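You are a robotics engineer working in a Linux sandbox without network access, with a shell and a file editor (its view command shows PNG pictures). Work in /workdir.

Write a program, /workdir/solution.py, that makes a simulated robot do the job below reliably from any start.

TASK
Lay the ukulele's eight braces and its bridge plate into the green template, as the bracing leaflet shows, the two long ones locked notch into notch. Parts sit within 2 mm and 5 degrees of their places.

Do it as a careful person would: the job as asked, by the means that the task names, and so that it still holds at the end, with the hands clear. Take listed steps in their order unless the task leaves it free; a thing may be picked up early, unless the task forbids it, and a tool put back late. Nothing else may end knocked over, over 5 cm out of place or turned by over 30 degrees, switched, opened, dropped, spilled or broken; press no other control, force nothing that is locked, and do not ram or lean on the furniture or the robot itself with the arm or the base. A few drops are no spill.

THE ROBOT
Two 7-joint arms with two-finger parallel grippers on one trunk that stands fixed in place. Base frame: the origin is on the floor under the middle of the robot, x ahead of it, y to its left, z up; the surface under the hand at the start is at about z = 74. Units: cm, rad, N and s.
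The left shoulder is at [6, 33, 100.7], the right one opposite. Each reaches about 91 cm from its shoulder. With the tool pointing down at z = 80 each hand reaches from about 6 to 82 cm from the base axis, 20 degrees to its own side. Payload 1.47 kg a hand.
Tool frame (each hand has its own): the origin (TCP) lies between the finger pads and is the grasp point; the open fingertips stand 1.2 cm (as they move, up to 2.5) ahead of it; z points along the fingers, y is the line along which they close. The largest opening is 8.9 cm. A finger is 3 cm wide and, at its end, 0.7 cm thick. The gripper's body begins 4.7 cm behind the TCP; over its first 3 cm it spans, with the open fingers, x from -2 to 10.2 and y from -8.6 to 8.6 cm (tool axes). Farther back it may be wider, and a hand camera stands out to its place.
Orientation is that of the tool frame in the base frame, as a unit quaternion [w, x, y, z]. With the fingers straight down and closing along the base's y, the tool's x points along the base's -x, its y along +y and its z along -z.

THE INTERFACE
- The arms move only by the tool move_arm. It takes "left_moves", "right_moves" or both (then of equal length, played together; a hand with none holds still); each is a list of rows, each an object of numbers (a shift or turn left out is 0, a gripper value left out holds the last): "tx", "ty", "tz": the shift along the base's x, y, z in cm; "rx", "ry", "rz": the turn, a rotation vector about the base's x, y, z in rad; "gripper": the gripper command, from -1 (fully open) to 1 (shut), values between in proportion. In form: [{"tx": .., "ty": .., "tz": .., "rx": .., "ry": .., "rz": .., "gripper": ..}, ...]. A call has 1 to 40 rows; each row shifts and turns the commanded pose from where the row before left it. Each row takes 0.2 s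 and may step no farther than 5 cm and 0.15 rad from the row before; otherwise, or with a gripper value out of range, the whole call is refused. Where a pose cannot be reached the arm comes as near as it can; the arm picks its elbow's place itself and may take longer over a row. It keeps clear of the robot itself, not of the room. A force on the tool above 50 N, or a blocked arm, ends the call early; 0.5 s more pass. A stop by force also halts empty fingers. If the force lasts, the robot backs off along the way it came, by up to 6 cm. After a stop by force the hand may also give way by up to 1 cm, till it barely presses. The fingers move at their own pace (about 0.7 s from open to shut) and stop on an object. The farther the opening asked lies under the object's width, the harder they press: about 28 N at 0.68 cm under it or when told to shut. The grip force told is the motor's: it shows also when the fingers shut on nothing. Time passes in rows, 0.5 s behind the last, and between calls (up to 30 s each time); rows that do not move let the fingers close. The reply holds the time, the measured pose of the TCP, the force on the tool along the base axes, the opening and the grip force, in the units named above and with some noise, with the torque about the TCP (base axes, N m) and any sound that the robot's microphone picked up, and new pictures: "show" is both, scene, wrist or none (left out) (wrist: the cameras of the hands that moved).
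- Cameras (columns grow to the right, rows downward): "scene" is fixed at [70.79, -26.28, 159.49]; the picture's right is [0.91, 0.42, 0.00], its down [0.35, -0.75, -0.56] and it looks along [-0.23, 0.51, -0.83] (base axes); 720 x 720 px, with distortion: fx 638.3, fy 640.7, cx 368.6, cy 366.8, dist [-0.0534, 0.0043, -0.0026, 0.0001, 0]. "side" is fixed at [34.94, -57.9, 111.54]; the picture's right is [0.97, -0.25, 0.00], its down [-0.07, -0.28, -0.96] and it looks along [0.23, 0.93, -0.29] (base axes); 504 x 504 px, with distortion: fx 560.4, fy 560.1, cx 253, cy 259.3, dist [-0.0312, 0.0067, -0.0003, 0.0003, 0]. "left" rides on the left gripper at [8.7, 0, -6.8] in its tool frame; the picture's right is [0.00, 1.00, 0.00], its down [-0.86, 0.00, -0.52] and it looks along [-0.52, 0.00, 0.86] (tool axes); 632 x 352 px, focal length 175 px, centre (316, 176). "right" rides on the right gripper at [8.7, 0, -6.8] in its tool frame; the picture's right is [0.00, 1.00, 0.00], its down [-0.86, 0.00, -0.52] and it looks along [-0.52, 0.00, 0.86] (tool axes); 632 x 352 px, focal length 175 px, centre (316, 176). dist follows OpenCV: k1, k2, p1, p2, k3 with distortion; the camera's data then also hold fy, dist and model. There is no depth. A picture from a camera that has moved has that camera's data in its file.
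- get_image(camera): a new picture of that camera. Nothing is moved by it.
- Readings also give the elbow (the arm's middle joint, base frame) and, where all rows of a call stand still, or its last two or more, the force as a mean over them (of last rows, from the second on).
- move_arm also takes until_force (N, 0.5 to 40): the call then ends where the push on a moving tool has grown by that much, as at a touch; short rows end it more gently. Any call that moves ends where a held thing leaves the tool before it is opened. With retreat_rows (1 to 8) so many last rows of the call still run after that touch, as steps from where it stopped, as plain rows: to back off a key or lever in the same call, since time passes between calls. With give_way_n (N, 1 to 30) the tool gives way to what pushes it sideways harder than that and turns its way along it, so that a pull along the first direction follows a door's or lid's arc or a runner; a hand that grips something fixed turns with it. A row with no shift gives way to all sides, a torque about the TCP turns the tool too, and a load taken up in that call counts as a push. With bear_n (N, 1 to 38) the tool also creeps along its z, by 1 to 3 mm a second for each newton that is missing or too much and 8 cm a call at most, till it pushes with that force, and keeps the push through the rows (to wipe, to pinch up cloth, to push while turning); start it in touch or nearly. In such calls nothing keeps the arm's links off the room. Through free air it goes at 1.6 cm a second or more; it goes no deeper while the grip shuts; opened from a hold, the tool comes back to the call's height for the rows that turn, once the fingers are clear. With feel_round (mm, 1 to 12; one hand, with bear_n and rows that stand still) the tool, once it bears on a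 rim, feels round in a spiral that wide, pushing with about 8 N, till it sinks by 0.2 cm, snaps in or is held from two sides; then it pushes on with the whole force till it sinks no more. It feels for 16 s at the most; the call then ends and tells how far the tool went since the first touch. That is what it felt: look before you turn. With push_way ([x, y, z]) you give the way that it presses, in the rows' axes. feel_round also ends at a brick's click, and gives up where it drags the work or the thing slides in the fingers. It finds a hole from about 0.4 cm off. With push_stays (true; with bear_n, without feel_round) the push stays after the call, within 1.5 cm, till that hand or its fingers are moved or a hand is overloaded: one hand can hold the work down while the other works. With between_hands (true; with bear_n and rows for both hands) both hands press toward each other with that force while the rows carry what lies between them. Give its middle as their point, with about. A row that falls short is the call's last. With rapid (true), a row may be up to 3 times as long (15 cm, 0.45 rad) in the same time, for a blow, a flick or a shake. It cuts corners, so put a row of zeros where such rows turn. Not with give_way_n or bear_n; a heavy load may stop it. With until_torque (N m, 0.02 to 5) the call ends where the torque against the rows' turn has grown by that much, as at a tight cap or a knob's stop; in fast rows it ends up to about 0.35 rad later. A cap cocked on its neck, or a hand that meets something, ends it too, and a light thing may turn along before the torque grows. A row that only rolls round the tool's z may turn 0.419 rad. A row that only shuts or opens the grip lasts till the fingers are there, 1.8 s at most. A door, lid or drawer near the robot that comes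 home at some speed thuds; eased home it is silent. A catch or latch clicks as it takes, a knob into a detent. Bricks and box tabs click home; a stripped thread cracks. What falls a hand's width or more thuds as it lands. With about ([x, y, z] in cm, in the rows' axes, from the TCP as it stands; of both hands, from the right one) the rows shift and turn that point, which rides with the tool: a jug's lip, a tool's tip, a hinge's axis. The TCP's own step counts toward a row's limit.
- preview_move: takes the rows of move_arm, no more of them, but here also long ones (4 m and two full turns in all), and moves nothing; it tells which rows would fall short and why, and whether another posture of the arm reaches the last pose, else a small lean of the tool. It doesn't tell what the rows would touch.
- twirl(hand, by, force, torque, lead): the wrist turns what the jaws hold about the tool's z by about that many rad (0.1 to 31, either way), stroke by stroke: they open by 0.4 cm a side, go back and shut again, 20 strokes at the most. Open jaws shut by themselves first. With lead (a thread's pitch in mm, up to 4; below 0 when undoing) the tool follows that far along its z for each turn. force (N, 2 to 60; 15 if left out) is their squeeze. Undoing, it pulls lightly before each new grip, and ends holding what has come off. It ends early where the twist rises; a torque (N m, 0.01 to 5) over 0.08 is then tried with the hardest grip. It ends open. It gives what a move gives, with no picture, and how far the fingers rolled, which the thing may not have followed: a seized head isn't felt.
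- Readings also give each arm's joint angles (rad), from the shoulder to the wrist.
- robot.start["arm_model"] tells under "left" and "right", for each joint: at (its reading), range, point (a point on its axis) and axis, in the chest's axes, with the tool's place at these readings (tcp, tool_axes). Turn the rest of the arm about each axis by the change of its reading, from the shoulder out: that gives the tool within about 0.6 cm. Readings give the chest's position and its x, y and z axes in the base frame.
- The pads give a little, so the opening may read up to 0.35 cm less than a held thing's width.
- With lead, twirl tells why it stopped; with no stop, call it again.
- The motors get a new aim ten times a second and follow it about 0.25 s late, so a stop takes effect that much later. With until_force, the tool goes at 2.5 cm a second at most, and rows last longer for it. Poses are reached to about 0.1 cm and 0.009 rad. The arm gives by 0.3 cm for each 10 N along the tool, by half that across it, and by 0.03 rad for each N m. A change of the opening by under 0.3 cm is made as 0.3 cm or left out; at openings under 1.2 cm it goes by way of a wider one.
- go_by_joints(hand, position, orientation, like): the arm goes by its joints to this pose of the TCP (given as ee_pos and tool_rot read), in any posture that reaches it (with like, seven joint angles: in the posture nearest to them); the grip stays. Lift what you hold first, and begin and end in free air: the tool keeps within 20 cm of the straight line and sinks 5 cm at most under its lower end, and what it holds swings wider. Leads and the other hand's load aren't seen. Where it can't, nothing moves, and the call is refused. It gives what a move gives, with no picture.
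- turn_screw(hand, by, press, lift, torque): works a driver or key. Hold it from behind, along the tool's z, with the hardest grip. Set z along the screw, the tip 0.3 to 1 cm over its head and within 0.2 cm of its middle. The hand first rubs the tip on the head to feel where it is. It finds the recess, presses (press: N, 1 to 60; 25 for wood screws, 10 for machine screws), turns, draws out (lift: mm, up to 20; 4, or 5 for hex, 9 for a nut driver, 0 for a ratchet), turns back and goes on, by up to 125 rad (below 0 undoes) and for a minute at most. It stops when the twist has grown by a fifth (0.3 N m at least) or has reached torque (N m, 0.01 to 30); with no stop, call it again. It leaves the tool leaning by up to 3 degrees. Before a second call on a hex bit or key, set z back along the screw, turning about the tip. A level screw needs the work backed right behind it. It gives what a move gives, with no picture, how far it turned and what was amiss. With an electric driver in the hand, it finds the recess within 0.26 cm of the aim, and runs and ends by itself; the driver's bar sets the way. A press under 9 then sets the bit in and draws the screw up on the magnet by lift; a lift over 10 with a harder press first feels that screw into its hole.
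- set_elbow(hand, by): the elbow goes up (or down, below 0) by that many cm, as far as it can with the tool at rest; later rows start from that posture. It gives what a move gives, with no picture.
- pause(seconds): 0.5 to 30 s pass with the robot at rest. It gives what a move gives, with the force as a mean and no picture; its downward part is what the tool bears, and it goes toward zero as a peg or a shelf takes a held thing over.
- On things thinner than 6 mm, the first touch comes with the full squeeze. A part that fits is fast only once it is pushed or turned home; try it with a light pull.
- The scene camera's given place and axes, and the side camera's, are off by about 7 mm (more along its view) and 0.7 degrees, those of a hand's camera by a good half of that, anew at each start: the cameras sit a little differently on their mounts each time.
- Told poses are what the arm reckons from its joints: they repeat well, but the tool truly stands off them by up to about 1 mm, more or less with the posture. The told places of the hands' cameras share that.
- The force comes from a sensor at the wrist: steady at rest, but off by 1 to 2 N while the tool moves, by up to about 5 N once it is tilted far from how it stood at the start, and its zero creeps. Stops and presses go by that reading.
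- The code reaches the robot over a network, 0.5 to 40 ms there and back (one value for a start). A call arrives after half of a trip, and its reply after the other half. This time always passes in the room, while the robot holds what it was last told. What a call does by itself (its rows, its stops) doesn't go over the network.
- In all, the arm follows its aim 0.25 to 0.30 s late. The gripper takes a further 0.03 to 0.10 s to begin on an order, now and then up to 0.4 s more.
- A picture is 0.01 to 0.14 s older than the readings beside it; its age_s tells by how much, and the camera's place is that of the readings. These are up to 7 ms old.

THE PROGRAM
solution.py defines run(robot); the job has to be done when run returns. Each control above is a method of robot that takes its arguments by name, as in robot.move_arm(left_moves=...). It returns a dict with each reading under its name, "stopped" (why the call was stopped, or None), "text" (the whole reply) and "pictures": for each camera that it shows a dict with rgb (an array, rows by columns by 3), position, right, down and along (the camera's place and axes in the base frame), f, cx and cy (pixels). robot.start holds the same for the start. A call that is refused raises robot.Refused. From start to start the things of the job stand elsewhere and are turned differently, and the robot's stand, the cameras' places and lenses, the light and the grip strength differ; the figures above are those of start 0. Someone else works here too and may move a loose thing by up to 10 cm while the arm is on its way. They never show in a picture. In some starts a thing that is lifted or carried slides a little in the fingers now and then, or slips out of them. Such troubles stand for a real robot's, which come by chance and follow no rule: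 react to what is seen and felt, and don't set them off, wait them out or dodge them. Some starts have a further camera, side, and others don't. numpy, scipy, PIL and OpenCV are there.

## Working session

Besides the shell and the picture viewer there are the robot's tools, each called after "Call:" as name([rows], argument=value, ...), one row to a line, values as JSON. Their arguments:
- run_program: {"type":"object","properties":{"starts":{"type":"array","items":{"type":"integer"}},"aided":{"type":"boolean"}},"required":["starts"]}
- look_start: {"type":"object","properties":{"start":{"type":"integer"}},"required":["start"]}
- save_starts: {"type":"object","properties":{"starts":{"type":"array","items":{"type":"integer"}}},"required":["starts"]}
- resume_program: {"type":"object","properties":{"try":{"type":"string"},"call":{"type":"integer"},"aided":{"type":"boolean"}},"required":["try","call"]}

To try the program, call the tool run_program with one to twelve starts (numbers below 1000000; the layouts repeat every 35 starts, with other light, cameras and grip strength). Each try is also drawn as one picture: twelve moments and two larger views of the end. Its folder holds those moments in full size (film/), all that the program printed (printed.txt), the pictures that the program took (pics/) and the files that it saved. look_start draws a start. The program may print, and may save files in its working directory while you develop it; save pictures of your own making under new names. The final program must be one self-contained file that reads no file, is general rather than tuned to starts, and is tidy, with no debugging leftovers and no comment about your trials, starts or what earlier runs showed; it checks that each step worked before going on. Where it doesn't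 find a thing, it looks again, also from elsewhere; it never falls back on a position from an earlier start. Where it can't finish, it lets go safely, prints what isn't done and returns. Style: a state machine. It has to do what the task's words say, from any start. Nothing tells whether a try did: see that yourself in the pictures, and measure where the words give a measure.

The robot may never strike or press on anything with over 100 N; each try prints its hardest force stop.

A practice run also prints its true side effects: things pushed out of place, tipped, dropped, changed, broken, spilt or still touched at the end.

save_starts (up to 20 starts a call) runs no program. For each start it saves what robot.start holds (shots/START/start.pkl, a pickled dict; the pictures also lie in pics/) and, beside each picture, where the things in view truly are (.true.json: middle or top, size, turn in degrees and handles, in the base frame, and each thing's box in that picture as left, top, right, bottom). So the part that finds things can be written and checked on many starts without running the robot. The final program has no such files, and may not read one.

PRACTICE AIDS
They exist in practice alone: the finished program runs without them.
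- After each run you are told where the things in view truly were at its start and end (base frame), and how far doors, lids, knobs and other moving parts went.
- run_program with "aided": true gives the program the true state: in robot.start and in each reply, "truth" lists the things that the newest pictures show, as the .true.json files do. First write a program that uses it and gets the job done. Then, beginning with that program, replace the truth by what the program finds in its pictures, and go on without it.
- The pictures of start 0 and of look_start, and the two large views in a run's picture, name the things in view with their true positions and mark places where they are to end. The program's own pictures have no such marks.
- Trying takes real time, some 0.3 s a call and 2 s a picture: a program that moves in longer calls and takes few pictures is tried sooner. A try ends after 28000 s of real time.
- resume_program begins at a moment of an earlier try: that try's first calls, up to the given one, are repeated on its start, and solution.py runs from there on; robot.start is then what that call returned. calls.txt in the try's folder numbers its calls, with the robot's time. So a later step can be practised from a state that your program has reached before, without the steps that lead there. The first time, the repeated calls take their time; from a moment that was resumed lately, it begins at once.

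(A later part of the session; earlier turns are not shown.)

```bash
cd /workdir && cat src/g_plan.py src/dev_log.py
```

```text
# ---------------------------------------------------------------- choosing grasps

LOOK_FROM = 4.5                # how far back along its fingers the hand looks before it grasps
RELEASE_GAP = 0.35
CARRY_OVER_TEMPLATE = 2.0
HANDS_APART = 3.8              # along a brace that goes from hand to hand
HUB = {"left": (-10.0, 0.0, 0.0), "right": (-12.0, -28.0, 0.0)}      # open air, in the template frame


def block(xs, ys, zs):
    return np.array(list(product(xs, ys, zs)), float)


def finger_points(opening):
    """The fingertips, in the tool frame."""
    tip, half = tip_ahead(opening), opening / 2
    return block(np.linspace(-1.5, 1.5, 7), (-half - 0.7, -half, half, half + 0.7), (tip, tip - 0.6))


@lru_cache(None)
def hand_points(opening):
    """The surface of the hand with its camera, in the tool frame."""
    tip, half = tip_ahead(opening), opening / 2
    across, widest = np.linspace(-1.5, 1.5, 5), 5.1 + 0.8 * half
    pieces = [finger_points(opening)]
    for y, z in ((half + 1.3, tip - 1.2), (half + 1.3, tip - 2.4), (half + 1.7, tip - 3.8),
                 ((half + 1.7 + widest) / 2, tip - 5.0), (widest, tip - 6.2), (widest, tip - 7.5)):
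        pieces.append(block(across, (-y, y), (z,)))
    pieces.append(block((-2.2, 2.2), (-5.3, 0, 5.3), (-4.7, -8.0)))
    pieces.append(block((-5.7,), (-2.5, 2.5), (-7.5, -13.0)))
    pieces.append(block((7.0, 10.6), (-2.3, 2.3), (-5.0, -9.0)))
    pieces += [flat(np.array([5.6 * unit(a) for a in rad(np.arange(0, 360, 30))]), z) for z in (-13.0, -19.0, -26.0)]
    return np.vstack(pieces)


@dataclass
class Grasp:
    hand: str
    p: np.ndarray
    yaw: float
    tilt: tuple
    opening: float
    direct: bool = False       # whether the part can go from it straight into its slot, or into the other hand
    drag: np.ndarray = None    # for shut fingers on the part's top: how far they draw it along

    @property
    def frame(self):
        return Frame(self.p, attitude(self.yaw, self.tilt))

    @property
    def pose(self):
        return self.p, self.yaw, self.tilt

    def lookout(self, room, part):
        """A pose short of the grasp, with the camera as nearly over the part's end as there is room for."""
        ahead = self.frame.axes[:, 0] * [1, 1, 0]
        ahead /= np.linalg.norm(ahead)
        p = self.backed_off(LOOK_FROM)
        short = (self.frame.axes @ CAMERA_ON_TOOL + p) @ ahead + 0.5 - (part.points() @ ahead).max()
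        for share in (1.0, 0.6, 0.3):
            there = replace(self, p=p - share * max(short, 0.0) * ahead)
            if in_reach(self.hand, *there.pose) and there.clearance(room, []) > min(1.0, self.clearance(room, [])):
                return there
        return replace(self, p=p)

    def backed_off(self, by):
        return self.p - by * self.frame.axes[:, 2]

    def reachable(self):
        return all(in_reach(self.hand, self.backed_off(by), self.yaw, self.tilt) for by in (0.0, LOOK_FROM))

    def clearance(self, room, things):
        for other in room.shunned:
            if other.hand == self.hand and np.linalg.norm(other.p - self.p) < 1.6 and abs(wrap(other.yaw - self.yaw)) < 0.8:
                return -9.0
        return room.clearance(self.frame.out(hand_points(round(self.opening, 1))), things)

    def carried(self, source, target):
        """The same hold on a part that has gone from one level frame to another."""
        return replace(self, p=target.out(source.into(self.p)), yaw=self.yaw + target.yaw - source.yaw)


def plumb_grasp(part, hand, flip, along, gap, aside=0.0, higher=0.0):
    """Straight down across the part, with a gap on either side."""
    opening = part.kind.width + 2 * gap
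    p = part.frame.out(np.array([along, aside, part.kind.grip_height + higher])) + tip_ahead(opening) * UP
    return Grasp(hand, p, part.frame.yaw + flip * np.pi, (0.0, 0.0), opening)


def leaning_grasp(part, hand, yaw, tilt, along, gap, lowest):
    """The fingers round the part at a lean, their lowest corner that high over its underside.

    None where too little of the part comes between them."""
    axes, points, opening = attitude(yaw, tilt), part.points(), part.kind.width + 2 * gap
    floor = part.frame.out(np.array([along, 0.0, 0.0]))[2]
    shares = np.linspace(0, 1, 6)[:, None, None]
    points = (points + shares * (part.frame.out(edges_of(part.kind)[0] * [1, 1, 0]) - points)).reshape(-1, 3)
    corner = np.array([-np.clip(4 * axes[2, 0], -1.2, 1.2), 0.0, tip_ahead(opening)])
    p = part.frame.out(np.array([along, 0.0, 0.3])) - axes @ corner
    for _ in range(3):
        p[2] = floor + lowest - (finger_points(opening) @ axes[2]).min()
        q = (points - p) @ axes
        q = q[(np.abs(q[:, 0]) < 1.6) & (q[:, 2] < tip_ahead(opening) + 0.1)]
        if len(q) < 4:
            return None
        opening = max(np.ptp(q[:, 1]), part.kind.width) + 2 * gap
        p = p + axes[:, 1] * (q[:, 1].max() + q[:, 1].min()) / 2
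    p[2] = floor + lowest - (finger_points(opening) @ axes[2]).min()
    q = (points - p) @ axes
    deep = q[(np.abs(q[:, 0]) < 1.4) & (q[:, 2] < tip_ahead(opening) - min(0.3, part.kind.height / 2))]
    sides = part.frame.into(deep @ axes.T + p)[:, 1]
    if len(deep) < 4 or np.ptp(sides) < 0.9 * part.kind.width:
        return None
    return Grasp(hand, p, yaw, tilt, float(opening))


def places_along(kind):
    """Where along a part it may be held, the best first."""
    limit = 0.3 if kind is PLATE or kind.standing is FINGER else kind.length / 2 - kind.scallop + 0.3 + (kind is NECK)
    places = [s for s in np.arange(-7.0, 7.1, 0.5) if abs(s) <= limit]
    return sorted((s for s in places if not (kind.notch and abs(s - NOTCH_AT) < 1.0)), key=abs)


def seat_of(room, slot):
    return room.template.then(Frame.level((slot.u, slot.v), -SLOT_DEPTH, slot.angle))


def seating(room, part, grasp, slot, laid):
    """The level frame in which the left hand, holding the part so, can lay it into the slot."""
    seat, best = seat_of(room, slot), None
    for frame in [seat] + [seat.half_turned()] * (not part.kind.handed):
        there = grasp.carried(part.frame, frame)
        points = there.frame.out(hand_points(round(part.kind.width + 2 * RELEASE_GAP, 1)))
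        twist = abs(wrap(there.yaw - heading("left", there.p) - WRIST_MIDDLE))
        if there.reachable() and all(other.distance(points).min() > 0.3 for other in laid):
            best = min(best or (np.inf, None), (twist, frame), key=lambda entry: entry[0])


def direct_grasp(room, part, slot, things, laid):
    """A plumb grasp by the left hand that also suits the slot; for a toppled brace, one that suits the other hand."""
    if part.kind.toppled:
        along = 1.35 if part.kind.toppled is FINGER else HANDS_APART / 2
        grasps = [plumb_grasp(part, hand, flip, side * along, 0.6) for hand, flip in (("right", 1), ("left", 0))
                  for side in (1, -1)]
        return next((replace(grasp, direct=True) for grasp in grasps
                     if grasp.reachable() and grasp.clearance(room, things) > 0.35), None)
    spare = max(0.0, part.kind.height - part.kind.grip_height - 0.55)
    options = []
    for (gap, need, cost), along, flip in product(((0.6, 0.35, 0), (0.4, 0.25, 3), (0.27, 0.14, 6)),
                                                  places_along(part.kind), (0, 1)):
        for aside, higher in ((0, 0), (0, spare), (0.1, spare), (-0.1, spare)):
            options.append((cost + abs(along) + 3 * higher + 10 * abs(aside), gap, need, along, flip, aside, higher))
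    for _, gap, need, along, flip, aside, higher in sorted(options):
        grasp = plumb_grasp(part, "left", flip, along, gap, aside, higher)
        if grasp.reachable() and grasp.clearance(room, things) > need and seating(room, part, grasp, slot, laid):
            return replace(grasp, direct=True)
    return None


def any_grasp(room, part, things, gap, need, limit):
    """The least leaning grasp, by either hand, that will do to move the part somewhere better."""
    leans = [(np.abs(lean) @ [1.0, 0.4, 0.7], *lean)
             for lean in product(range(-30, 31, 5), range(-48, 49, 8), range(-30, 31, 10))]
    lows = (0.0,) if part.kind is PLATE else (0.15, 0.45)
    for _, roll, pitch, turned in sorted(lean for lean in leans if lean[0] <= limit):
        for hand, flip in product(("right", "left"), (0, 1)):
            yaw, tilt = part.frame.yaw + flip * np.pi + rad(turned), (rad(roll), rad(pitch))
            axes = attitude(yaw, tilt)
            for along in (along for along in places_along(part.kind) if along % 1 == 0):
                rough = Grasp(hand, part.frame.out(np.array([along, 0.0, 0.8])) - 2.5 * axes[:, 2], yaw, tilt, 1.2)
                if not in_reach(hand, rough.p, yaw, tilt, 1.5) or rough.clearance(room, []) < need - 0.9:
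                    continue
                for lowest in lows:
                    grasp = leaning_grasp(part, hand, yaw, tilt, along, gap, lowest)
                    if grasp and grasp.reachable() and grasp.clearance(room, things) > need:
                        return grasp
    return None


def stray_grasp(room, part, things):
    """The plumb grasp with the most room for the fingers, of a part that lies on the board or on other things."""
    room, kind, options = replace(room, sunk=1.2), part.kind, []
    limit = max(kind.length / 2 - 1.5, 1.5)
    for gap, along, depth, hand, flip in product((0.7, 0.4), np.linspace(-limit, limit, 9), (0.9, 0.5), SHOULDER, (0, 1)):
        higher = max(kind.top(max(abs(along) - 1.0, 0.0)) - depth, 0.0) - kind.grip_height
        grasp = plumb_grasp(part, hand, flip, along, gap, higher=higher)
        if grasp.reachable() and grasp.clearance(room, []) > 0.1:
            twist = abs(wrap(grasp.yaw - heading(hand, grasp.p) - WRIST_MIDDLE))
            cost = 0.4 * abs(along) / limit - 0.5 * depth - gap + 0.02 * twist + 0.1 * (hand == "right")
            options.append((cost - 2 * min(grasp.clearance(room, things), 0.4), grasp))
    return min(options, key=lambda option: option[0], default=(0.0, None))[1]


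def touches(room, part, things):
    """Ways to press the shut fingers on the part's top, the plainest first."""
    leans = {(roll * size, pitch * size) for roll, pitch in product((-1, 0, 1), repeat=2) for size in (10, 20, 30, 40)}
    ends, options = max(places_along(part.kind)), []
    for (roll, pitch), turned, along, aside in product(sorted(leans), range(0, 360, 30), {0.0, -ends, ends},
                                                       (0.0, -0.3, 0.3) if part.kind.width > 1 else (0.0,)):
        yaw, tilt = part.frame.yaw + rad(turned), (rad(roll), rad(pitch))
        tips = finger_points(0.0) @ attitude(yaw, tilt).T
        p = part.frame.out(np.array([along, aside, part.kind.height])) - tips[tips[:, 2] < tips[:, 2].min() + 0.01].mean(0)
        hands = [touch for touch in (Grasp(hand, p, yaw, tilt, 0.0) for hand in ("left", "right")) if touch.reachable()]
        clearance = hands[0].clearance(room, things) if hands else 0.0
        cost = abs(roll) + abs(pitch) + 0.1 * abs(wrap(turned, 180)) + 30 * abs(aside) + 8 * abs(along)
        options += [(cost - 80 * min(clearance, 0.6), touch) for touch in hands if clearance > 0.15]
    return [touch for _, touch in sorted(options, key=lambda option: option[0])]


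def elbow_room(room, part, things):
    """How clear of all else the best of a few grasps of the part is, less something for a lean or a long reach."""
    best = -np.inf
    places = [along for along in places_along(part.kind) if along % 2 == 0]
    for (roll, pitch), flip, along in product(((0, 0), (15, 0), (-15, 0), (0, 30), (0, -30)), (0, 1), places):
        most = 0.9 - 0.02 * abs(roll) - 0.01 * abs(pitch)
        if most <= best:
            break
        yaw, tilt = part.frame.yaw + flip * np.pi, (rad(roll), rad(pitch))
        p = part.frame.out(np.array([along, 0.0, 0.5 + 0.025 * abs(pitch)])) - 2.5 * attitude(yaw, tilt)[:, 2]
        clearance = min(Grasp("left", p, yaw, tilt, part.kind.width + 1.0).clearance(room, things), most)
        if clearance > best:
            best = max(best, clearance - 1.0 * (not any(in_reach(hand, p, yaw, tilt) for hand in SHOULDER)))
    return best


def any_drag(room, part, things):
    """A touch on the part's top that draws it along the table to where there is more room to grasp it."""
    points = part.points()
    gap = min(room.clearance(points, things), 0.4) - 0.05
    now, shifts = elbow_room(room, part, things), []
    for angle in rad(np.arange(0, 360, 10)):
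        if abs(np.sin(angle)) * part.kind.height > 0.8 * part.kind.width:        # it would roll over
            continue
        for distance in range(1, 15):
            shift = flat(distance * unit(part.frame.yaw + angle))
            if room.clearance(points + shift, things) < gap:
                break
            if distance > 4 and distance % 2:
                continue
            gain = elbow_room(room, Part(part.kind, Frame(part.frame.origin + shift, part.frame.axes)), things) - now
            if gain > 0.2:
                shifts.append((0.04 * distance - gain - (now + gain > 0.35), tuple(shift)))
    options = touches(room, part, things)[:150] if shifts else []
    for (_, shift), touch in product(sorted(shifts)[:40], options):
        way = (replace(touch, p=touch.p + share * np.array(shift)) for share in (1.0, 0.75, 0.5, 0.25))
        if all(step.reachable() and step.clearance(room, things) > 0.15 for step in way):
            return replace(touch, drag=np.array(shift))
    return None


def meeting(room, lying, hand, along):
    """Where a toppled brace is held out to the other hand: its frame, and that hand's grasp and hold on it."""
    right, kind = hand == "right", lying.toppled
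    place = room.template.out(np.array([-19.0, -25.0, 3.5]))
    offered = Frame(at((place[0], 0.0), place[2]), about_z(0.0 if right else np.pi) @ turn([np.pi / 4, 0.0, 0.0]))
    standing = offered.nudged([0.0, -kind.height / 2, kind.width / 2, -np.pi / 2, 0.0, 0.0])
    opening = kind.width + 1.2
    tool = Frame(np.array([along - np.sign(along) * HANDS_APART, 0.0, 0.15 + tip_ahead(kind.width)]), attitude(np.pi * right))
    return offered, Grasp("left" if right else "right", *pose_of(standing.then(tool)), opening), Part(kind, tool.inverse())


def clear_route(room, arm, goal):
    """Poses by which the hand and its load get to the goal pose, clear of the room on the way."""
    points = hand_points(round(arm.opening, 1))
    if arm.held:
        points = np.vstack([points, arm.held.points()[::5]])
    start = arm.pose
    goal = (goal[0], wound(arm.hand, goal[0], goal[1]), np.array(goal[2], float))
    lowest = min((points @ attitude(*pose[1:])[2]).min() for pose in (start, goal))
    height = max(goal[0][2], room.template.origin[2] + CARRY_OVER_TEMPLATE + (not arm.held) - lowest)
    start = (at(start[0], max(start[0][2], height)), *start[1:])
    end = (at(goal[0], height), *goal[1:])
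    hub = at(room.template.out(np.array(HUB[arm.hand])), height)
    routes = [[end], [(start[0], *end[1:]), end], [(end[0], *start[1:]), end],
              [(hub, *start[1:]), (hub, *end[1:]), end]]

    def clearance(route):
        least = np.inf
        for a, b in zip([start] + route, route):
            for t in np.linspace(0, 1, 2 + int(np.linalg.norm(b[0] - a[0]) / 2 + abs(b[1] - a[1]) / 0.1)):
                p, yaw, tilt = between(a, b, t)
                least = min(least, room.clearance(p + points @ attitude(yaw, tilt).T, []),
                            9 if in_reach(arm.hand, p, yaw, tilt, 0.7) else -0.2)
        return least

    enough = min(1.5, clearance([start]), room.clearance(end[0] + points @ attitude(*end[1:]).T, [])) - 0.1
    return [start] + max(routes, key=lambda route: min(clearance(route), enough)) + [goal]


def parking_place(room, arm, slot, things, laid):
    """Where on the open table the hand can put its part down, best for a direct grasp."""
    kind, now = arm.held.kind, arm.frame.then(arm.held.frame)
    spots = [room.template.out(np.array([u, v, -TEMPLATE_OVER_TABLE]))
             for u in np.arange(-29.0, -3.0, 3.0) for v in np.arange(-35.0, 22.0, 3.0)]
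    options = [(np.linalg.norm(spot - now.origin) + 6 * abs(angle), tuple(spot), angle)
               for spot in spots for angle in rad(np.arange(-180, 180, 30))]
    free = None
    for _, spot, angle in sorted(options):
        there = Part(kind, Frame.level(spot, room.table, now.yaw + angle))
        grasp = Grasp(arm.hand, *pose_of(there.frame.then(arm.held.frame.inverse())), kind.width + 1.5)
        if grasp.reachable() and room.clearance(there.points(), things) > 2.5 and grasp.clearance(room, things) > 1.5:
            free = free or there
            if in_reach("left", there.middle + 3 * UP, np.pi, slack=-3.0) and direct_grasp(room, there, slot, things, laid):
                return there
    return free



# ---- development only
import pickle as _pk, time as _time, io as _io, builtins as _bi
_out = _io.StringIO()
def print(*a, **k):
    _bi.print(*a, **k, file=_out)
    if a and str(a[0]).startswith('Not done'): _bi.print(*a)
_FIX = [LOWER, UPPER, NECK, TRANSVERSE, PLATE, LONG_TONE, SHORT_TONE, FINGER, REST] + list(SLOTS)
_FIX += [postures(k)[-1] for k in _FIX[:8]]
def _dump(job):
    class P(_pk.Pickler):
        def persistent_id(s, o):
            if o is job.robot: return 'robot'
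            if isinstance(o, dict) and 'pictures' in o: return 'reply'
            if isinstance(o, (Kind, Slot)): return next(i for i, f in enumerate(_FIX) if f is o)
            if isinstance(o, type) and o.__name__ in globals() and o.__module__ == __name__: return 'c' + o.__name__
    b = _io.BytesIO(); P(b).dump(job.__dict__); return b.getvalue()
def _undump(data, robot):
    class U(_pk.Unpickler):
        def persistent_load(s, i):
            return robot if i == 'robot' else robot.start if i == 'reply' else _FIX[i] if isinstance(i, int) else globals()[i[1:]]
    return U(_io.BytesIO(data)).load()
class _Proxy:
    def __init__(s, r):
        s.r = r; s.start = r.start; s.Refused = r.Refused; s.log = [('start', {}, dict(r.start), '')]; s.tag = ''; s.job = None; s.snap = {}; s.states = []
    def __getattr__(s, n):
        f = getattr(s.r, n)
        def g(**k):
            t0 = _time.time()
            try:
                o = f(**k); o['real'] = _time.time() - t0
            except s.Refused as e:
                print('REFUSED', s.tag, n, str(e)[:150]); raise
            s.log.append((n, k, dict(o), s.tag)); s.snap[len(s.log) - 1] = _snap(s.job)
            if o.get('stopped') and (('until_force' not in k and 'bear_n' not in k) or 'left the tool' in o['stopped']): print('STOP', len(s.log) - 1, s.tag, o['stopped'][:110])
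            return o
        return g
def _fr(f): return None if f is None else (f.origin.copy(), f.axes.copy())
def _pt(p): return None if p is None else (p.kind.name + ' lying' * bool(p.kind.toppled), _fr(p.frame))
def _snap(j):
    return dict(cam={a.hand: (a.camera_error, a.white_balance) for a in (j.left, j.right)}, template=_fr(j.template),
                room=j.room and (j.room.wall, _fr(j.room.leaflet)), part=_pt(j.part), held=_pt(j.arm.held),
                seat=_fr(j.seat if j.slot else None), rest=_pt(j.rest), slot=SLOTS.index(j.slot) if j.slot else None,
                loose=[_pt(p) for p in j.loose], laid={SLOTS.index(k): _pt(p) for k, p in j.laid.items()})
_RESUME = None
_init = Job.__init__
def _init2(self, robot):
    robot.job = self; _init(self, robot)
    if _RESUME:
        import base64
        name, data = _RESUME; d = _undump(base64.b64decode(data), robot); self.__dict__.update(d)
        self.left.read(robot.start); self.right.read(robot.start); self.get_ready = getattr(self, name)
Job.__init__ = _init2
def _cmp(what, job, frame):
    k = job.part.kind; c = frame.out(UP * k.height / 2); T = [t for t in job.arm.reply.get('truth', []) if t['name'] == k.name]
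    if T:
        t = min(T, key=lambda t: np.linalg.norm(c - t['centre']))
        print(what, k.name[:8], *['%.1f' % v for v in (t['centre'] - c) @ frame.axes], 'yaw%.0f' % np.degrees(wrap(rad(t['yaw']) - frame.yaw, np.pi / 2)), 'tilt', t['tilt'], end='; ' if what == 'SEEN' else '\n')
_QUIET = 'get_ready measure_template measure_right_camera next_slot find_part find_notch choose_grasp approach take align insert lock lay_plate release press inspect finish'.split()
def _tagged(name, f):
    def g(self):
        self.robot.tag = name
        self.robot.states.append((len(self.robot.log) - 1, name, _dump(self)))
        if name not in _QUIET: print('\n>', len(self.robot.log) - 1, name, self.part and self.part.kind.name[:10], end=' ')
        r = f(self)
        if name == 'align' and r != self.set_aside: _cmp('HELD', self, self.arm.frame.then(self.arm.held.frame))
        if name == 'approach' and r in (self.take, self.drag): _cmp('SEEN', self, self.part.frame)
        if name == 'lost':
            for t in self.arm.reply.get('truth', []):
                if t['name'] == self.slot.kind.name: print('TRUE', t['centre'], t['yaw'], t['tilt'], end=' ')
            for q in self.loose:
                if by_outline(q.kind) is by_outline(self.slot.kind): print('FOUND', 'stray' * q.stray, 'lying' * bool(q.kind.toppled), q.middle.round(1), round(np.degrees(q.frame.yaw)), round(np.degrees(np.arccos(min(1, q.frame.axes[2, 2])))), round(q.certainty(1), 2), end=' ')
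            print()
        return r
    return g
for _n in _QUIET + 'search lost missed drag dropped set_aside hand_over withdraw'.split():
    setattr(Job, _n, _tagged(_n, getattr(Job, _n)))
_run = run
def run(robot):
    p = _Proxy(robot)
    try:
        _run(p)
    finally:
        open('dev.txt', 'w').write(_out.getvalue())
        _pk.dump(p.log, open('log.pkl', 'wb')); _pk.dump(p.snap, open('snap.pkl', 'wb')); _pk.dump(p.states, open('states.pkl', 'wb'))
```

```bash
cd /workdir && sed -n 1,330p src/h_job.py
```

```text
# ---------------------------------------------------------------- the job

TABLE_GUESS = 74.0
KINDS = (LOWER, NECK, TRANSVERSE, PLATE, LONG_TONE, SHORT_TONE, FINGER)     # UPPER has LOWER's outline

# Places of the camera, from the template's middle: x, y, z, and the hand's yaw and pitch in degrees.
OVER_TEMPLATE = ((-6, 5, 19, -45, 0), (6, 5, 19, -135, 0), (3, 0, 21, -180, 25), (6, -6, 19, -225, 0), (-6, -6, 19, -310, 0))
LEFT_SURVEY = ((2, -17, 24, -225, 20), (-18, -10, 22, -90, 15), (-18, 16, 22, -90, 15), (0, 26, 22, -90, 20))
RIGHT_OVER_TEMPLATE = ((-8, -14, 22, -90, 20), (-6, -16, 20, -135, 25))
RIGHT_SURVEY = ((14, -30, 21, -160, 20), (-10, -28, 22, -90, 20))
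INSPECTION = ((-3, -9, 15, -135, 10), (3, 0, 15, -135, 10), (0, 9, 15, -90, 10))


def bearing(force):
    return {"bear_n": force, "push_way": [0, 0, -1]}


def by_outline(kind):
    """The kind as which a part is first seen."""
    return LOWER if kind.standing.notch else kind.standing


def pinched(part, tool):
    """The part in the tool frame, once the fingers have centred it and squared it between them."""
    frame = tool.relative(part.frame)
    across = frame.axes[:, 1] * np.sign(frame.axes[1, 1])
    axes = turn(np.cross(across, [0, 1, 0]) / np.sinc(np.arccos(min(across[1], 1)) / np.pi)) @ frame.axes
    middle = frame.into(np.zeros(3)) * [1, 0, 0] + UP * part.kind.height / 2
    return Part(part.kind, Frame(frame.out(middle) * [1, 0, 1] - axes @ middle, axes))


class GiveUp(Exception):
    """The job cannot be finished."""


class Job:
    """A state machine: each state is a method that returns the next one."""

    def __init__(self, robot):
        self.robot = robot
        self.left, self.right = Arm(robot, "left"), Arm(robot, "right")
        self.arm = self.left           # the one at work; the other is parked
        self.template = self.room = self.rest = None
        self.loose = []                # parts outside their slots, as last seen
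        self.laid = {}                 # slot: part
        self.doubtful = []             # slots whose parts are to be felt again
        self.searched = []             # places that were looked at in vain
        self.blocked = []              # places on the table that proved to be taken
        self.slot = self.part = self.grasp = None
        self.attempts = Counter()

    # ---- keeping track

    @property
    def seat(self):
        return seat_of(self.room, self.slot)

    def count(self, what, limit):
        """How often this has been tried before; gives up beyond the limit."""
        self.attempts[self.slot, what] += 1
        if self.attempts[self.slot, what] > limit:
            raise GiveUp(f"could not {what}")
        return self.attempts[self.slot, what] - 1

    def others(self):
        """All things but the part in work."""
        things = [part for part in self.loose if part is not self.part] + list(self.laid.values())
        return things + [self.rest] * (self.rest is not None)

    def missing(self, kind):
        known = sum(by_outline(part.kind) is by_outline(kind) for part in self.loose + list(self.laid.values()))
        return known < sum(by_outline(slot.kind) is by_outline(kind) for slot in SLOTS)

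    def note(self, parts):
        """Takes newly seen parts into the list, in place of what was believed to lie there."""
        for part in parts:
            for old in [old for old in self.loose if overlap(old, part)]:
                if old.notch_known and part.kind.notch:
                    part.kind, part.notch_known = old.kind, True
                    if part.frame.axes[:, 0] @ old.frame.axes[:, 0] < 0:
                        part.frame = part.frame.half_turned()
                self.loose.remove(old)
            self.loose.append(part)
            if part.kind is PLATE and part.frame.origin[2] > self.room.table + 0.4:
                self.rest = Part(REST, Frame.level(part.frame.origin, self.room.table, part.frame.yaw))

    def doubt_near(self, part):
        """Laid parts near this one may have been disturbed."""
        self.doubtful = [slot for slot in reversed(SLOTS) if slot in self.laid and (
            slot in self.doubtful or part.distance(self.laid[slot].points()).min() < 2.0)]

    def shun(self, grasp):
        self.room.shunned += (grasp,)

    # ---- moving and looking

    def parking_pose(self, arm):
        x, y, _ = self.template.origin
        return np.array([x - 6, y + 10, 92.0] if arm is self.left else [42.0, -42.0, 95.0]), rad(-90), (0.0, 0.0)

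    def use(self, hand):
        arm = self.left if hand == "left" else self.right
        if arm is not self.arm:
            self.reach(self.parking_pose(self.arm))
            self.arm = arm
        return arm

    def travel(self, pose, **options):
        """Goes to a pose through free air, keeping the elbow upright. False if the hand did not get there."""
        arm = self.arm
        route = clear_route(self.room, arm, pose) if self.room else [arm.pose, pose]
        if arm.askew() and (self.room is None or self.room.clearance(
                Frame(route[0][0], arm.R).out(hand_points(round(arm.opening, 1))), []) > 1.5):
            arm.move(route.pop(0))
            arm.set_posture(*arm.pose)
        arrived = arm.move(*route, **options) and arm.off_aim() < 0.6
        if arm.off_aim() > 0.2:
            arm.resync()
        return arrived

    def reach(self, pose, **options):
        """Travels to a pose; failing that, once more from open air and in a fresh posture."""
        if self.travel(pose, **options):
            return True
        print("NOT ARRIVED", self.arm.p, pose, self.arm.reply["text"][:200])  # dev
        hub = self.template.out(np.array(HUB[self.arm.hand]) + 13 * UP)
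        self.arm.back_off(2.0)
        if self.travel((hub, self.arm.yaw, (0.0, 0.0))):
            self.arm.set_posture(hub, self.arm.yaw)
        return self.travel(pose, **options)

    def view(self):
        if self.arm.hand not in self.arm.reply["pictures"]:
            self.arm.send([{}], show="wrist")
        return View(self.arm)

    def look(self, camera, yaw, pitch):
        """A view from that place of the camera."""
        tilt = (0.0, pitch)
        self.travel((camera - attitude(yaw, tilt) @ CAMERA_ON_TOOL, yaw, tilt), rest=1, show="wrist")
        return self.view()

    def survey(self, places, again=0):
        """Views from places round the template, each time from a little elsewhere."""
        origin = self.template.origin + again * np.array([-1.5, -1.0, 2.0])
        return [self.look(origin + place[:3], *rad(place[3:])) for place in places]

    def look_at(self, target, height, aside):
        """A view of a point from above it or beside it, by whichever hand gets there best."""
        camera, options = at(target[:2] + aside, target[2] + height), []
        for hand, yaw, pitch in product(("left", "right"), rad(np.arange(-180, 180, 15)), rad([0, 15, 30, 45])):
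            arm, axes = self.left if hand == "left" else self.right, attitude(yaw, (0.0, pitch))
            p = camera - axes @ CAMERA_ON_TOOL
            x, y, z = (target - camera) @ axes @ turn([0.0, -0.545, 0.0])
            if in_reach(hand, p, yaw, (0.0, pitch)) and 0.1 * z < x < 0.7 * z and abs(y) < 1.3 * z:
                if self.room.clearance(p + hand_points(0.0) @ axes.T, self.loose) > 1.0:
                    cost = 0.3 * abs(wound(hand, p, yaw) - arm.yaw) + abs(x / z - 0.4) + abs(y / z) + pitch
                    options.append((cost + 5 * (arm is not self.arm), hand, yaw, pitch))
        if not options:
            return None
        _, hand, yaw, pitch = min(options)
        if self.use(hand).opening > 0.2:
            self.arm.set_opening(0.0)
        return self.look(camera, yaw, pitch)

    def balance_white(self, views):
        x, y, _ = self.template.origin
        colours, seen = Plan(x - 32, x - 16, y - 35, y + 25, TABLE_GUESS, 0.5).paint(views)
        if seen.any():
            grey = np.median(colours[seen], 0) / self.arm.white_balance
            self.arm.white_balance = grey.mean() / grey

    # ---- states: measuring the place of work

    def get_ready(self):
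        again = self.count("find the template", 4)
        view = self.look(np.array([50.0, 50.0 - 15.0 * again, 104.0]), rad(-180), 0.0) if again else self.view()
        self.template = find_template(view, TABLE_GUESS + TEMPLATE_OVER_TABLE)
        if self.template is None:
            return self.get_ready
        for arm in (self.right, self.left):
            arm.set_posture(*self.parking_pose(arm))
            arm.set_opening(0.0)
        return self.measure_template

    def measure_template(self):
        """Feels the template's height, and fits its place and the left camera's mounting to five views."""
        arm, views = self.arm, self.survey(OVER_TEMPLATE, self.count("measure the template", 3))
        self.balance_white(views)
        spot = self.template.out(np.array([-5.5, 0.5, tip_ahead(0.0)]))
        arm.move((spot + 6 * UP, rad(-270), (0.0, 0.0)), (spot + 1.5 * UP,))
        felt = arm.feel(-3.0 * UP, force=3)
        self.template.origin[2] = arm.p[2] - tip_ahead(0.0)
        arm.shift(12 * UP)
        template = calibrate(views, self.template, [1, 1, 1e-3, 1e-5, 1e-5, 0.05]) if felt else None
        if template is None:
            return self.measure_template
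        self.template = template
        return partial(self.measure_room, views)

    def measure_room(self, views):
        around = self.survey(LEFT_SURVEY, self.count("see the wall and the leaflet", 3))
        table = self.template.origin[2] - TEMPLATE_OVER_TABLE
        wall = find_wall(around[-1], self.template, table)
        leaflet = find_leaflet(views[1:4] + around[:1], self.template, table)
        if wall is None or leaflet is None:
            return partial(self.measure_room, self.survey(OVER_TEMPLATE, 1))
        self.room = Room(self.template, wall, leaflet)
        self.note(find_parts(views + around, self.room, KINDS))
        return self.measure_right_camera

    def measure_right_camera(self):
        self.use("right")
        for again in range(3):
            views = self.survey(RIGHT_OVER_TEMPLATE, again)
            self.balance_white(views)
            if calibrate(views, self.template, [1e-3, 1e-3, 1e-3, 1e-5, 1e-5, 1e-4]):
                break
        parts = find_parts(views + self.survey(RIGHT_SURVEY), self.room, KINDS)
        self.note([part for part in parts if part.middle[1] < self.template.origin[1] - 20])
        return self.next_slot

    # ---- states: finding the part

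    def next_slot(self):
        self.part, self.room.shunned = None, ()
        if self.doubtful:
            self.slot = self.doubtful.pop(0)
            return self.press
        self.slot = next((slot for slot in SLOTS if slot not in self.laid), None)
        return self.find_part if self.slot else self.inspect

    def find_part(self):
        kind = self.slot.kind
        fits = [part for part in self.loose if part.kind is kind
                or (by_outline(part.kind) is by_outline(kind) and not part.notch_known)]
        if not fits:
            return self.search
        self.part = min(fits, key=lambda part: (not part.stray, not part.notch_known,
                                                np.linalg.norm(part.middle - SHOULDER["left"])))
        unsure = self.part.kind.notch and not self.part.notch_known and not self.part.stray
        return self.find_notch if unsure else self.choose_grasp

    def search(self):
        """Looks over the whole table for the part, and then for anything that might be it."""
        kind, views = by_outline(self.slot.kind), []
        again = self.count("find the " + self.slot.kind.name, 5) % 3
        if not self.missing(kind):               # one cross brace was taken for the other
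            for part in self.loose:
                part.notch_known = False
            return self.find_part
        for hand, places in (("left", OVER_TEMPLATE[1::3] + LEFT_SURVEY), ("right", RIGHT_SURVEY)):
            self.use(hand).set_opening(0.0)
            seen = self.survey(places, again)
            self.note(find_parts(seen, self.room, KINDS + postures(kind)[1:]))
            if not self.missing(kind):
                return self.find_part
            views += seen
        hints = [hint for view in views for hint in likely_places(
                     [unexplained(view, self.room, kind, self.others())], kind, view.camera.origin, 20.0, [self.room.table + 2.0])
                 if all(np.linalg.norm((hint[1].origin - place)[:2]) > 4.0 for place in self.searched)]
        if not hints:
            return self.search
        self.part = Part(kind, max(hints, key=lambda hint: hint[0])[1])
        self.loose.append(self.part)
        self.searched.append(self.part.middle)
        return self.lost

    def lost(self):
        """The part is not as it was believed to lie: looks at that place from above and from both sides."""
        self.count("keep track of the " + self.slot.kind.name, 10)
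        kind, place, across = by_outline(self.part.kind), self.part.middle, unit(self.part.frame.yaw + np.pi / 2)
        self.loose.remove(self.part)
        self.part, views = None, []
        for height, aside in ((21.0, 0.0), (15.0, 7.0), (15.0, -7.0)):
            view = self.look_at(place, height, aside * across)
            if view:
                views.append(view)
                self.note(find_parts([view], self.room, KINDS + postures(kind)[1:]))
                if not self.missing(kind):
                    return self.find_part
        stray = views and find_stray(views, self.room, kind, place, self.others())
        if stray:
            self.loose.append(stray)
            self.doubt_near(stray)
        return self.find_part

    def find_notch(self):
        """Tells the two cross braces apart, and which way round they lie."""
        again = self.count("make out the notch", 12) % 3
        across = self.part.frame.axes[:2, 1]
        across = across * np.sign(across @ (self.template.origin - self.part.middle)[:2])
        for aside in (11.0, -11.0, 7.0, -7.0):
            view = self.look_at(self.part.middle, 14.0 + again, aside * across)
            if view is None:
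                continue
            part = fit_part([view], self.part, ON_A_LEVEL, (5, 3, 2), [self.room.table_mask(view)])
            top, under = notch_side(view, part, "top"), notch_side(view, part, "under")
            print("notch", round(top, 2), round(under, 2), round(part.certainty(1), 2))  # dev
            if part.score > 0.6 and max(abs(top), abs(under)) > 0.25:
                self.part.kind = LOWER if abs(top) > abs(under) else UPPER
                self.part.frame = part.frame if max(top, under, key=abs) > 0 else part.frame.half_turned()
                self.part.notch_known = True
                return self.find_part
        return self.lost

    # ---- states: getting hold of it

    def choose_grasp(self):
        self.count("get a hold on the " + self.slot.kind.name, 20)
        room, part = self.room, self.part
        things = [thing for thing in self.others()
                  if thing is not self.rest or part.stray or thing.distance(part.frame.out(np.array([2.0, 0.0, -0.1]))) > 0]
        self.grasp = (stray_grasp(room, part, things) if part.stray else direct_grasp(room, part, self.slot, things, self.laid.values())
                      ) or any_grasp(room, part, things, 0.5, 0.3, 30) or any_drag(room, part, things) or any_grasp(
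                          room, part, things, 0.28, 0.12, 99)
        if self.grasp is None:
            room.shunned = ()
            return self.lost
        return self.approach

    def approach(self):
        """Brings the hand short of the grasp, and measures the part again from there."""
        grasp, part = self.grasp, self.part
        self.use(grasp.hand)
        pose = (grasp.backed_off(LOOK_FROM), grasp.yaw, grasp.tilt) if part.stray else grasp.lookout(self.room, part).pose
        if not self.reach(pose, opening=grasp.opening, rest=1, show="wrist"):
            self.shun(grasp)
            return self.choose_grasp
```

```bash
cd /workdir && sed -n 331,620p src/h_job.py; cat src/x_drag.py; ls w runs | head -120
```

```text
        if not part.stray:
            view = self.view()
            masks = [self.room.table_mask(view)]
            fit = fit_part([view], part, ON_A_LEVEL, (8, 5, 3, 2), masks)
            if fit.certainty(1) < 0.55:
                return self.lost
            self.grasp, part.frame = grasp.carried(part.frame, fit.frame), fit.frame
        return self.take if grasp.drag is None else self.drag

    def descend(self, above, below):
        """Comes down to the grasp and feels on; how high over it the fingers have ended."""
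        arm, grasp = self.arm, self.grasp
        arm.move((grasp.backed_off(LOOK_FROM), grasp.yaw, grasp.tilt), (grasp.backed_off(2.4),))
        if arm.move((grasp.backed_off(above),), step=0.5, until_force=6) and above:
            arm.feel(grasp.p - below * UP - arm.aim)
        off = arm.p - grasp.p
        print("down", off.round(2), end=" ")  # dev
        return off[2] if np.linalg.norm(off[:2]) < 0.4 else np.inf

    def missed(self):
        self.shun(self.grasp)
        self.arm.move((self.grasp.backed_off(LOOK_FROM),), step=2.5)
        return self.lost

    def drag(self):
        """Draws the part into the open with the fingertips on its top."""
        arm, shift = self.arm, self.grasp.drag
        if abs(self.descend(0.8, 0.6)) > 0.35:
            return self.missed
        start = arm.p
        arm.shift(shift, step=0.4, until_force=15, **bearing(5))
        print("DRAG", shift.round(1), (arm.p - start).round(1), arm.force)  # dev
        self.part.frame = Frame(self.part.frame.origin + (arm.p - start) * [1, 1, 0], self.part.frame.axes)
        arm.move((arm.aim + UP,), (arm.aim + UP - 3.5 * arm.R[:, 2],), step=2.0)
        return self.choose_grasp

    def take(self):
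        arm, part = self.arm, self.part
        if part.stray:
            high = self.descend(1.0, 0.2) - 0.15
        else:                                    # a thin part is taken with the fingertips on what it lies on
            high = self.descend(0.6, 0.3) if part.kind is PLATE else self.descend(0.0, 0.0)
        if high > 0.3:
            return self.missed
        arm.set_opening(0.0)
        if arm.opening < 0.2 or (abs(arm.opening - part.kind.width + 0.1) > 0.3 and not part.stray):
            print("WRONG WIDTH", arm.opening)  # dev
            arm.set_opening(self.grasp.opening)
            return self.missed
        arm.held = pinched(part, arm.frame)
        arm.shift(2.0 * UP, step=1.0)
        if not self.grasp.direct:
            return self.set_aside
        return self.hand_over if part.kind.toppled else self.align

    def dropped(self):
        """The part has left the fingers."""
        arm = self.arm
        fell = arm.frame.then(arm.held.frame)
        self.part.kind, self.part.notch_known, arm.held = arm.held.kind, False, None
        on_board = outside_board(self.template, fell.origin) < 0
        self.part.frame = Frame.level(fell.origin, self.template.origin[2] if on_board else self.room.table, fell.yaw)
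        arm.set_opening(self.part.kind.width + 1.0)
        arm.back_off(LOOK_FROM)
        if np.linalg.norm(fell.origin - self.seat.origin) > 1.5:
            return self.lost
        self.loose.remove(self.part)
        return self.press

    def set_aside(self):
        """Puts the part down on the open table, to be taken afresh."""
        self.count("put the " + self.slot.kind.name + " down", 12)
        arm, part, things = self.arm, self.part, self.others() + self.blocked
        there = parking_place(self.room, arm, self.slot, things, self.laid.values())
        if there is None:
            raise GiveUp("no room to put the " + part.kind.name + " down")
        p, yaw, tilt = pose_of(there.frame.then(arm.held.frame.inverse()))
        arrived = self.reach((p + 1.8 * UP, yaw, tilt))
        if arrived and arm.move((p + 0.7 * UP,), step=0.5, until_force=5):
            arm.feel(-1.6 * UP, force=3)
        print("aside", (arm.p - p).round(2), end=" ")  # dev
        if not arrived or arm.p[2] - p[2] > 0.4 + 0.5 * part.stray:      # something lies there
            self.blocked.append(there)
            arm.shift(2.0 * UP)
            return self.set_aside
        part.kind, part.frame = there.kind, there.frame
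        arm.let_go(0.6)
        arm.back_off(LOOK_FROM)
        if part.stray:
            return self.lost
        return self.next_slot if self.doubtful else self.find_part

    def hand_over(self):
        """Stands a toppled brace up: each hand leans by half the quarter turn, and it goes from one to the other."""
        giver = self.arm
        along = giver.held.frame.into(np.zeros(3))[0]
        offered, grasp, held = meeting(self.room, giver.held.kind, giver.hand, along)
        if not self.reach(pose_of(offered.then(giver.held.frame.inverse()))):
            return self.set_aside
        taker = self.arm = self.left if grasp.hand == "left" else self.right
        self.grasp = grasp = replace(grasp, p=grasp.p + giver.frame.then(giver.held.frame).origin - offered.origin)
        met = self.reach((grasp.backed_off(8.0), grasp.yaw, grasp.tilt), opening=grasp.opening) and abs(self.descend(0, 0)) < 0.25
        if met:
            taker.set_opening(0.0)
            met = abs(taker.opening - held.kind.width + 0.1) < 0.3
        print("MET", met, taker.opening, taker.force, taker.reply["text"][:150])  # dev
        if met:
            giver.let_go(0.5)
            taker.held, self.part.kind, self.part.notch_known = held, held.kind, False
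        else:
            taker.set_opening(grasp.opening)
        self.arm, busy = (giver, taker) if met else (taker, giver)
        self.arm.back_off(9.0)
        self.use(busy.hand)
        return self.set_aside

    # ---- states: laying it

    def align(self):
        """Carries the part over its slot, and looks whether it has slid in the fingers."""
        arm, seat = self.arm, self.seat
        self.count("lay the " + self.slot.kind.name, 8)
        way = seating(self.room, self.part, self.grasp, self.slot, self.laid.values())
        if way is None:
            return self.set_aside
        if way.axes[:, 0] @ seat.axes[:, 0] < 0:
            arm.held = arm.held.half_turned()
        over = seat.nudged([0, 0, CARRY_OVER_TEMPLATE + SLOT_DEPTH, 0, 0, 0])
        if not self.reach(pose_of(over.then(arm.held.frame.inverse())), rest=1, show="wrist"):
            return self.set_aside
        if self.slot.kind is PLATE:
            return self.lay_plate
        if self.slot.kind is not FINGER:
            expected = Part(self.slot.kind, arm.frame.then(arm.held.frame))
            seen = fit_part([self.view()], expected, np.array([0.4, 0.03, 0.4, 0.01, 0.08, 0.004]), (8, 5, 3, 2))
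            slid = expected.frame.relative(seen.frame)
            if seen.score > 0.8 and (abs(slid.origin[0]) > 0.35 or slid.origin[2] < -0.2 or abs(slid.axes[2, 0]) > 0.06):
                print("SLID", slid.origin.round(2), slid.axes[2, 0].round(3))  # dev
                arm.held = replace(arm.held, frame=arm.frame.relative(seen.frame))
        return self.lock if self.slot.kind is UPPER else self.insert

    def in_slot(self):
        """Where the held part is, from its seat."""
        return self.seat.into(self.arm.frame.then(self.arm.held.frame).origin)

    def touch_down(self, x, y, roll, pitch):
        """Lowers the held part, off its seat by x and y and at that lean, till it touches."""
        arm = self.arm
        height = 0.9 + pitch * self.slot.kind.length / 2
        start = self.seat.nudged([x, y, height + 0.3, -roll, pitch, 0])
        arm.move(pose_of(start.then(arm.held.frame.inverse())), step=1.5)
        lag = self.in_slot() - self.seat.into(start.origin)
        arm.shift(-self.seat.axes @ lag * [1, 1, 0] - 0.3 * UP)
        arm.feel(-(height + 0.3) * UP)
        self.report("A")  # dev

    def rock(self, pitch, shift, **options):
        """Brings the part to that pitch with no roll, turning it about its leading end."""
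        arm = self.arm
        nose = arm.held.frame.nudged([self.slot.kind.length / 2, 0, 0, 0, 0, 0])
        now = Frame(arm.aim, attitude(arm.yaw, arm.tilt)).then(nose)
        lean = turn_of(now.axes.T @ self.seat.axes @ turn([0.0, pitch, 0.0]))
        frames = [Frame(now.origin + t * self.seat.axes @ shift, now.axes @ turn(t * lean)) for t in (1 / 3, 2 / 3, 1)]
        arm.move(*[pose_of(frame.then(nose.inverse())) for frame in frames], step=0.1, rest=2, **options)
        self.report("R")  # dev

    def insert(self):
        """Sets one lower corner into the slot, slides to the slot's side and end, and lays the part down."""
        arm, kind, side, (x, y, _) = self.arm, self.slot.kind, self.slot.side, self.seat.axes.T
        roll, pitch = min(0.2, 0.15 / kind.width), min(0.1, 0.45 / kind.length)
        self.touch_down(-0.6, -0.2 * side, roll * side, pitch)
        if not arm.feel(0.8 * side * y, force=6, step=0.08, **bearing(3)):
            return self.withdraw
        self.report("B")  # dev
        self.rock(pitch, [0.0, -0.04 * side, 0.0], **bearing(4))
        if not arm.feel(1.5 * x, force=6, step=0.08, **bearing(3)):
            return self.withdraw
        self.report("D")  # dev
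        self.rock(0.0, [-0.04, 0.0, 0.0], **bearing(7))
        return self.release if self.in_slot()[2] < 0.2 else self.withdraw

    def lock(self):
        """Finds the slot's end with the brace's tip, high over the lower one, and swings it down into the notch."""
        arm, (x, y, _) = self.arm, self.seat.axes.T
        self.touch_down(-0.6, -0.2, 0.2, 0.165)
        arm.shift(-0.15 * UP)
        if not arm.feel(0.7 * y, step=0.08):
            return self.withdraw
        self.report("B")  # dev
        self.rock(0.165, [0.0, -0.04, -0.12])
        if not arm.feel(1.5 * x, force=3, step=0.08):
            return self.withdraw
        self.report("D")  # dev
        self.rock(0.07, [0.04, 0.0, 0.0])
        self.rock(0.0, [0.0, 0.0, 0.0], **bearing(3))
        self.rock(0.0, [-0.04, 0.0, 0.0], **bearing(7))
        return self.release if self.in_slot()[2] < 0.2 else self.withdraw

    def lay_plate(self):
        """Lets the plate tip into its slot from behind, and pushes it home with one finger."""
        arm, short = self.arm, 0.55
        self.touch_down(0.0, -short, 0.0, 0.0)
        tips, arm.held = arm.p[2] - tip_ahead(arm.opening) - self.template.origin[2], None
        arm.move((at(arm.aim, arm.p[2] + 0.1 - np.clip(tips, 0.0, 0.1)),), opening=PLATE.width + 2 * RELEASE_GAP, rest=3)
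        arm.feel((RELEASE_GAP + short + 0.3) * self.seat.axes[:, 1], force=4, step=0.1)
        return self.release

    def withdraw(self):
        """The part has not gone in: lifts it out to take it afresh."""
        self.arm.shift(2.5 * UP, step=0.3)
        self.doubt_near(Part(self.slot.kind, self.seat))
        return self.set_aside

    def release(self):
        if self.arm.held:
            self.arm.let_go(RELEASE_GAP)
        self.arm.shift(LOOK_FROM * UP, step=2.0)
        self.loose.remove(self.part)
        return self.press

    def press(self):
        """Feels the part's top, which is at its height only if the part lies on the slot's floor."""
        arm, kind, seat = self.use("left"), self.slot.kind, self.seat
        along = {LOWER: 1.5, UPPER: NOTCH_AT}.get(kind, 0.0)
        spot = seat.out(np.array([along, -0.3 * (kind is PLATE), kind.height + tip_ahead(0.0)]))
        touch = min((Grasp("left", spot, seat.yaw + flip, (0.0, 0.0), 0.0) for flip in (0.0, np.pi)),
                    key=lambda one: abs(wound("left", spot, one.yaw) - arm.yaw) + 9 * (not one.reachable()))
        self.reach((spot + 2.2 * UP, touch.yaw, touch.tilt), opening=0.0, rest=2)
        if arm.move((spot + 0.7 * UP,), step=0.5, until_force=5):
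            arm.feel(-1.3 * UP, force=3)
        high = arm.p[2] - spot[2]
        print("PRESS %.2f" % high)  # dev
        arm.shift(LOOK_FROM * UP)
        if abs(high) < 0.15:
            self.laid[self.slot] = Part(kind, seat)
            return self.next_slot
        if kind is LOWER and SLOTS[1] in self.laid:          # the upper one has to come out first
            self.doubtful.append(self.slot)
            self.slot, high = SLOTS[1], 0.0
        self.laid.pop(self.slot, None)
        self.part = Part(self.slot.kind, self.seat.nudged([0, 0, high, 0, 0, 0]), stray=True)
        self.loose.append(self.part)
        self.doubt_near(self.part)
        return self.choose_grasp if 0 <= high < 0.6 else self.lost

    def inspect(self):
        """Looks whether each part still lies in its slot; those in doubt are felt again."""
        self.use("left")
        views = self.survey(INSPECTION)
        for slot in reversed(SLOTS):
            part = self.laid[slot]
            masks = [view.without([other for other in self.laid.values() if other is not part]).clear for view in views]
            fit = fit_part(views, part, np.array([0.3, 0.3, 0.1, 0.01, 0.01, 0.03]), (4, 2, 2), masks)
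            off = part.frame.relative(fit.frame)
            print("INSPECT", part.kind.name[:5], round(fit.score, 2), off.origin.round(2), round(np.degrees(off.yaw), 1))  # dev
        return None

    def report(self, tag):  # dev
        print(tag, *["%.2f" % v for v in self.in_slot()], "F%.0f,%.0f,%.0f" % tuple(self.seat.axes.T @ self.arm.force), end=" | ")  # dev

    def finish(self):
        """Puts down what is still held, and takes the hands out of the way."""
        arm = self.arm
        if arm.held:
            width, arm.held = arm.held.kind.width, None
            arm.feel((self.room.table - arm.p[2]) * UP, force=4, step=0.3)
            arm.set_opening(width + 1.0)
            arm.back_off(LOOK_FROM)
        if self.room:
            self.reach(self.parking_pose(arm))


def run(robot):
    job = Job(robot)
    state = job.get_ready
    while state:
        try:
            state = state()
        except Slipped:
            state = job.dropped
        except (GiveUp, robot.Refused) as reason:
            print(f"Not done: {reason}. Not laid:", ", ".join(slot.kind.name for slot in SLOTS if slot not in job.laid))
            state = None
    job.finish()
def _exp(self):
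    arm = self.use('left'); arm.set_opening(0.0)
    def true(name, near):
        arm.send([{}], show='wrist')
        T = [t for t in arm.reply['truth'] if t['name'] == name]
        return min(T, key=lambda t: np.linalg.norm(np.array(t['centre'][:2]) - near[:2]))
    for kind, near in ((FINGER, np.array([53., 1.1])), (LONG_TONE, np.array([38.6, 8.3]))):
        self.travel((at(near, 84), np.pi, (0., 0.)))
        sgn = 1
        for turned, roll, pitch, ang, N in ((0, 0, 0, 0, 5), (0, 0, 0, 0, 3), (0, 0, 0, 0, 10), (0, 0, 0, 20, 5), (90, 0, 0, 0, 5), (90, 0, 0, 25, 5), (0, 10, 0, 0, 5), (0, 20, 0, 0, 5), (90, 0, 10, 0, 5), (0, 0, 0, 45, 5), (0, 0, 0, 90, 5)):
            t = true(kind.name, near); c = np.array(t['centre']); y = rad(t['yaw']); y = y if np.sin(y) > 0 else y + np.pi
            if t['tilt'] > 20: break
            yaw, tilt = y + rad(turned), (rad(roll), rad(pitch)); R = attitude(yaw, tilt)
            p = at(c, self.room.table + kind.height) - R[:, 2] * tip_ahead(0.)
            self.travel((p + 1.5 * UP, yaw, tilt)); arm.move((p + 0.8 * UP,)); arm.feel(-1.5 * UP); z0 = arm.p[2]
            sgn = -sgn; d = flat(sgn * 3 * unit(y + rad(ang)))
            arm.shift(d, step=0.4, until_force=15, **bearing(N)); F = arm.force.copy(); z1 = arm.p[2]
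            arm.shift(4 * UP); near = c + d; t2 = true(kind.name, near); e = (np.array(t2['centre']) - c)
            print(kind.name[:4], turned, roll, pitch, ang, N, 'moved %.1f' % (e @ d / 3), 'dyaw', t2['yaw'] - t['yaw'], 'tilt', t2['tilt'], 'z %.2f %.2f' % (z0 - p[2], z1 - p[2]), 'mu %.2f' % (np.linalg.norm(F[:2]) / F[2]))
            near = np.array(t2['centre'])
    return None
Job.next_slot = _exp
runs:
003_start0
004_start0
005_start0
006_start0
007_start9
008_start9
009_start0
009_start11
009_start18
009_start3
009_start30
009_start4
009_start5
009_start6
010_start0
010_start1
011_start0
011_start1
012_start1
013_start0
013_start10
013_start12
013_start14
013_start22
013_start24
013_start4
013_start7
014_start1
014_start10
014_start14
014_start22
014_start24
014_start4
014_start5
014_start7
015_start1
015_start10
015_start22
015_start7
016_start1
016_start10
016_start22
016_start7
017_start3
017_start30
017_start8
018_start3

w:
a.png
a.py
al.py
b.png
ba.pkl
ba.py
c.png
c2.py
calls.py
cam.py
d1.py
h1.py
he.py
lay.py
layouts.pkl
lib.py
m0.png
m1.png
m1.py
m2.png
m2.py
m3.png
mont.py
p1.py
p2.py
p3.py
pics.py
s1.py
show.py
slips.py
t1.py
t2.py
t3.py
t4.py
t5.py
t6.py
t7.py
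t8.py
t9.py
xbase.py
```

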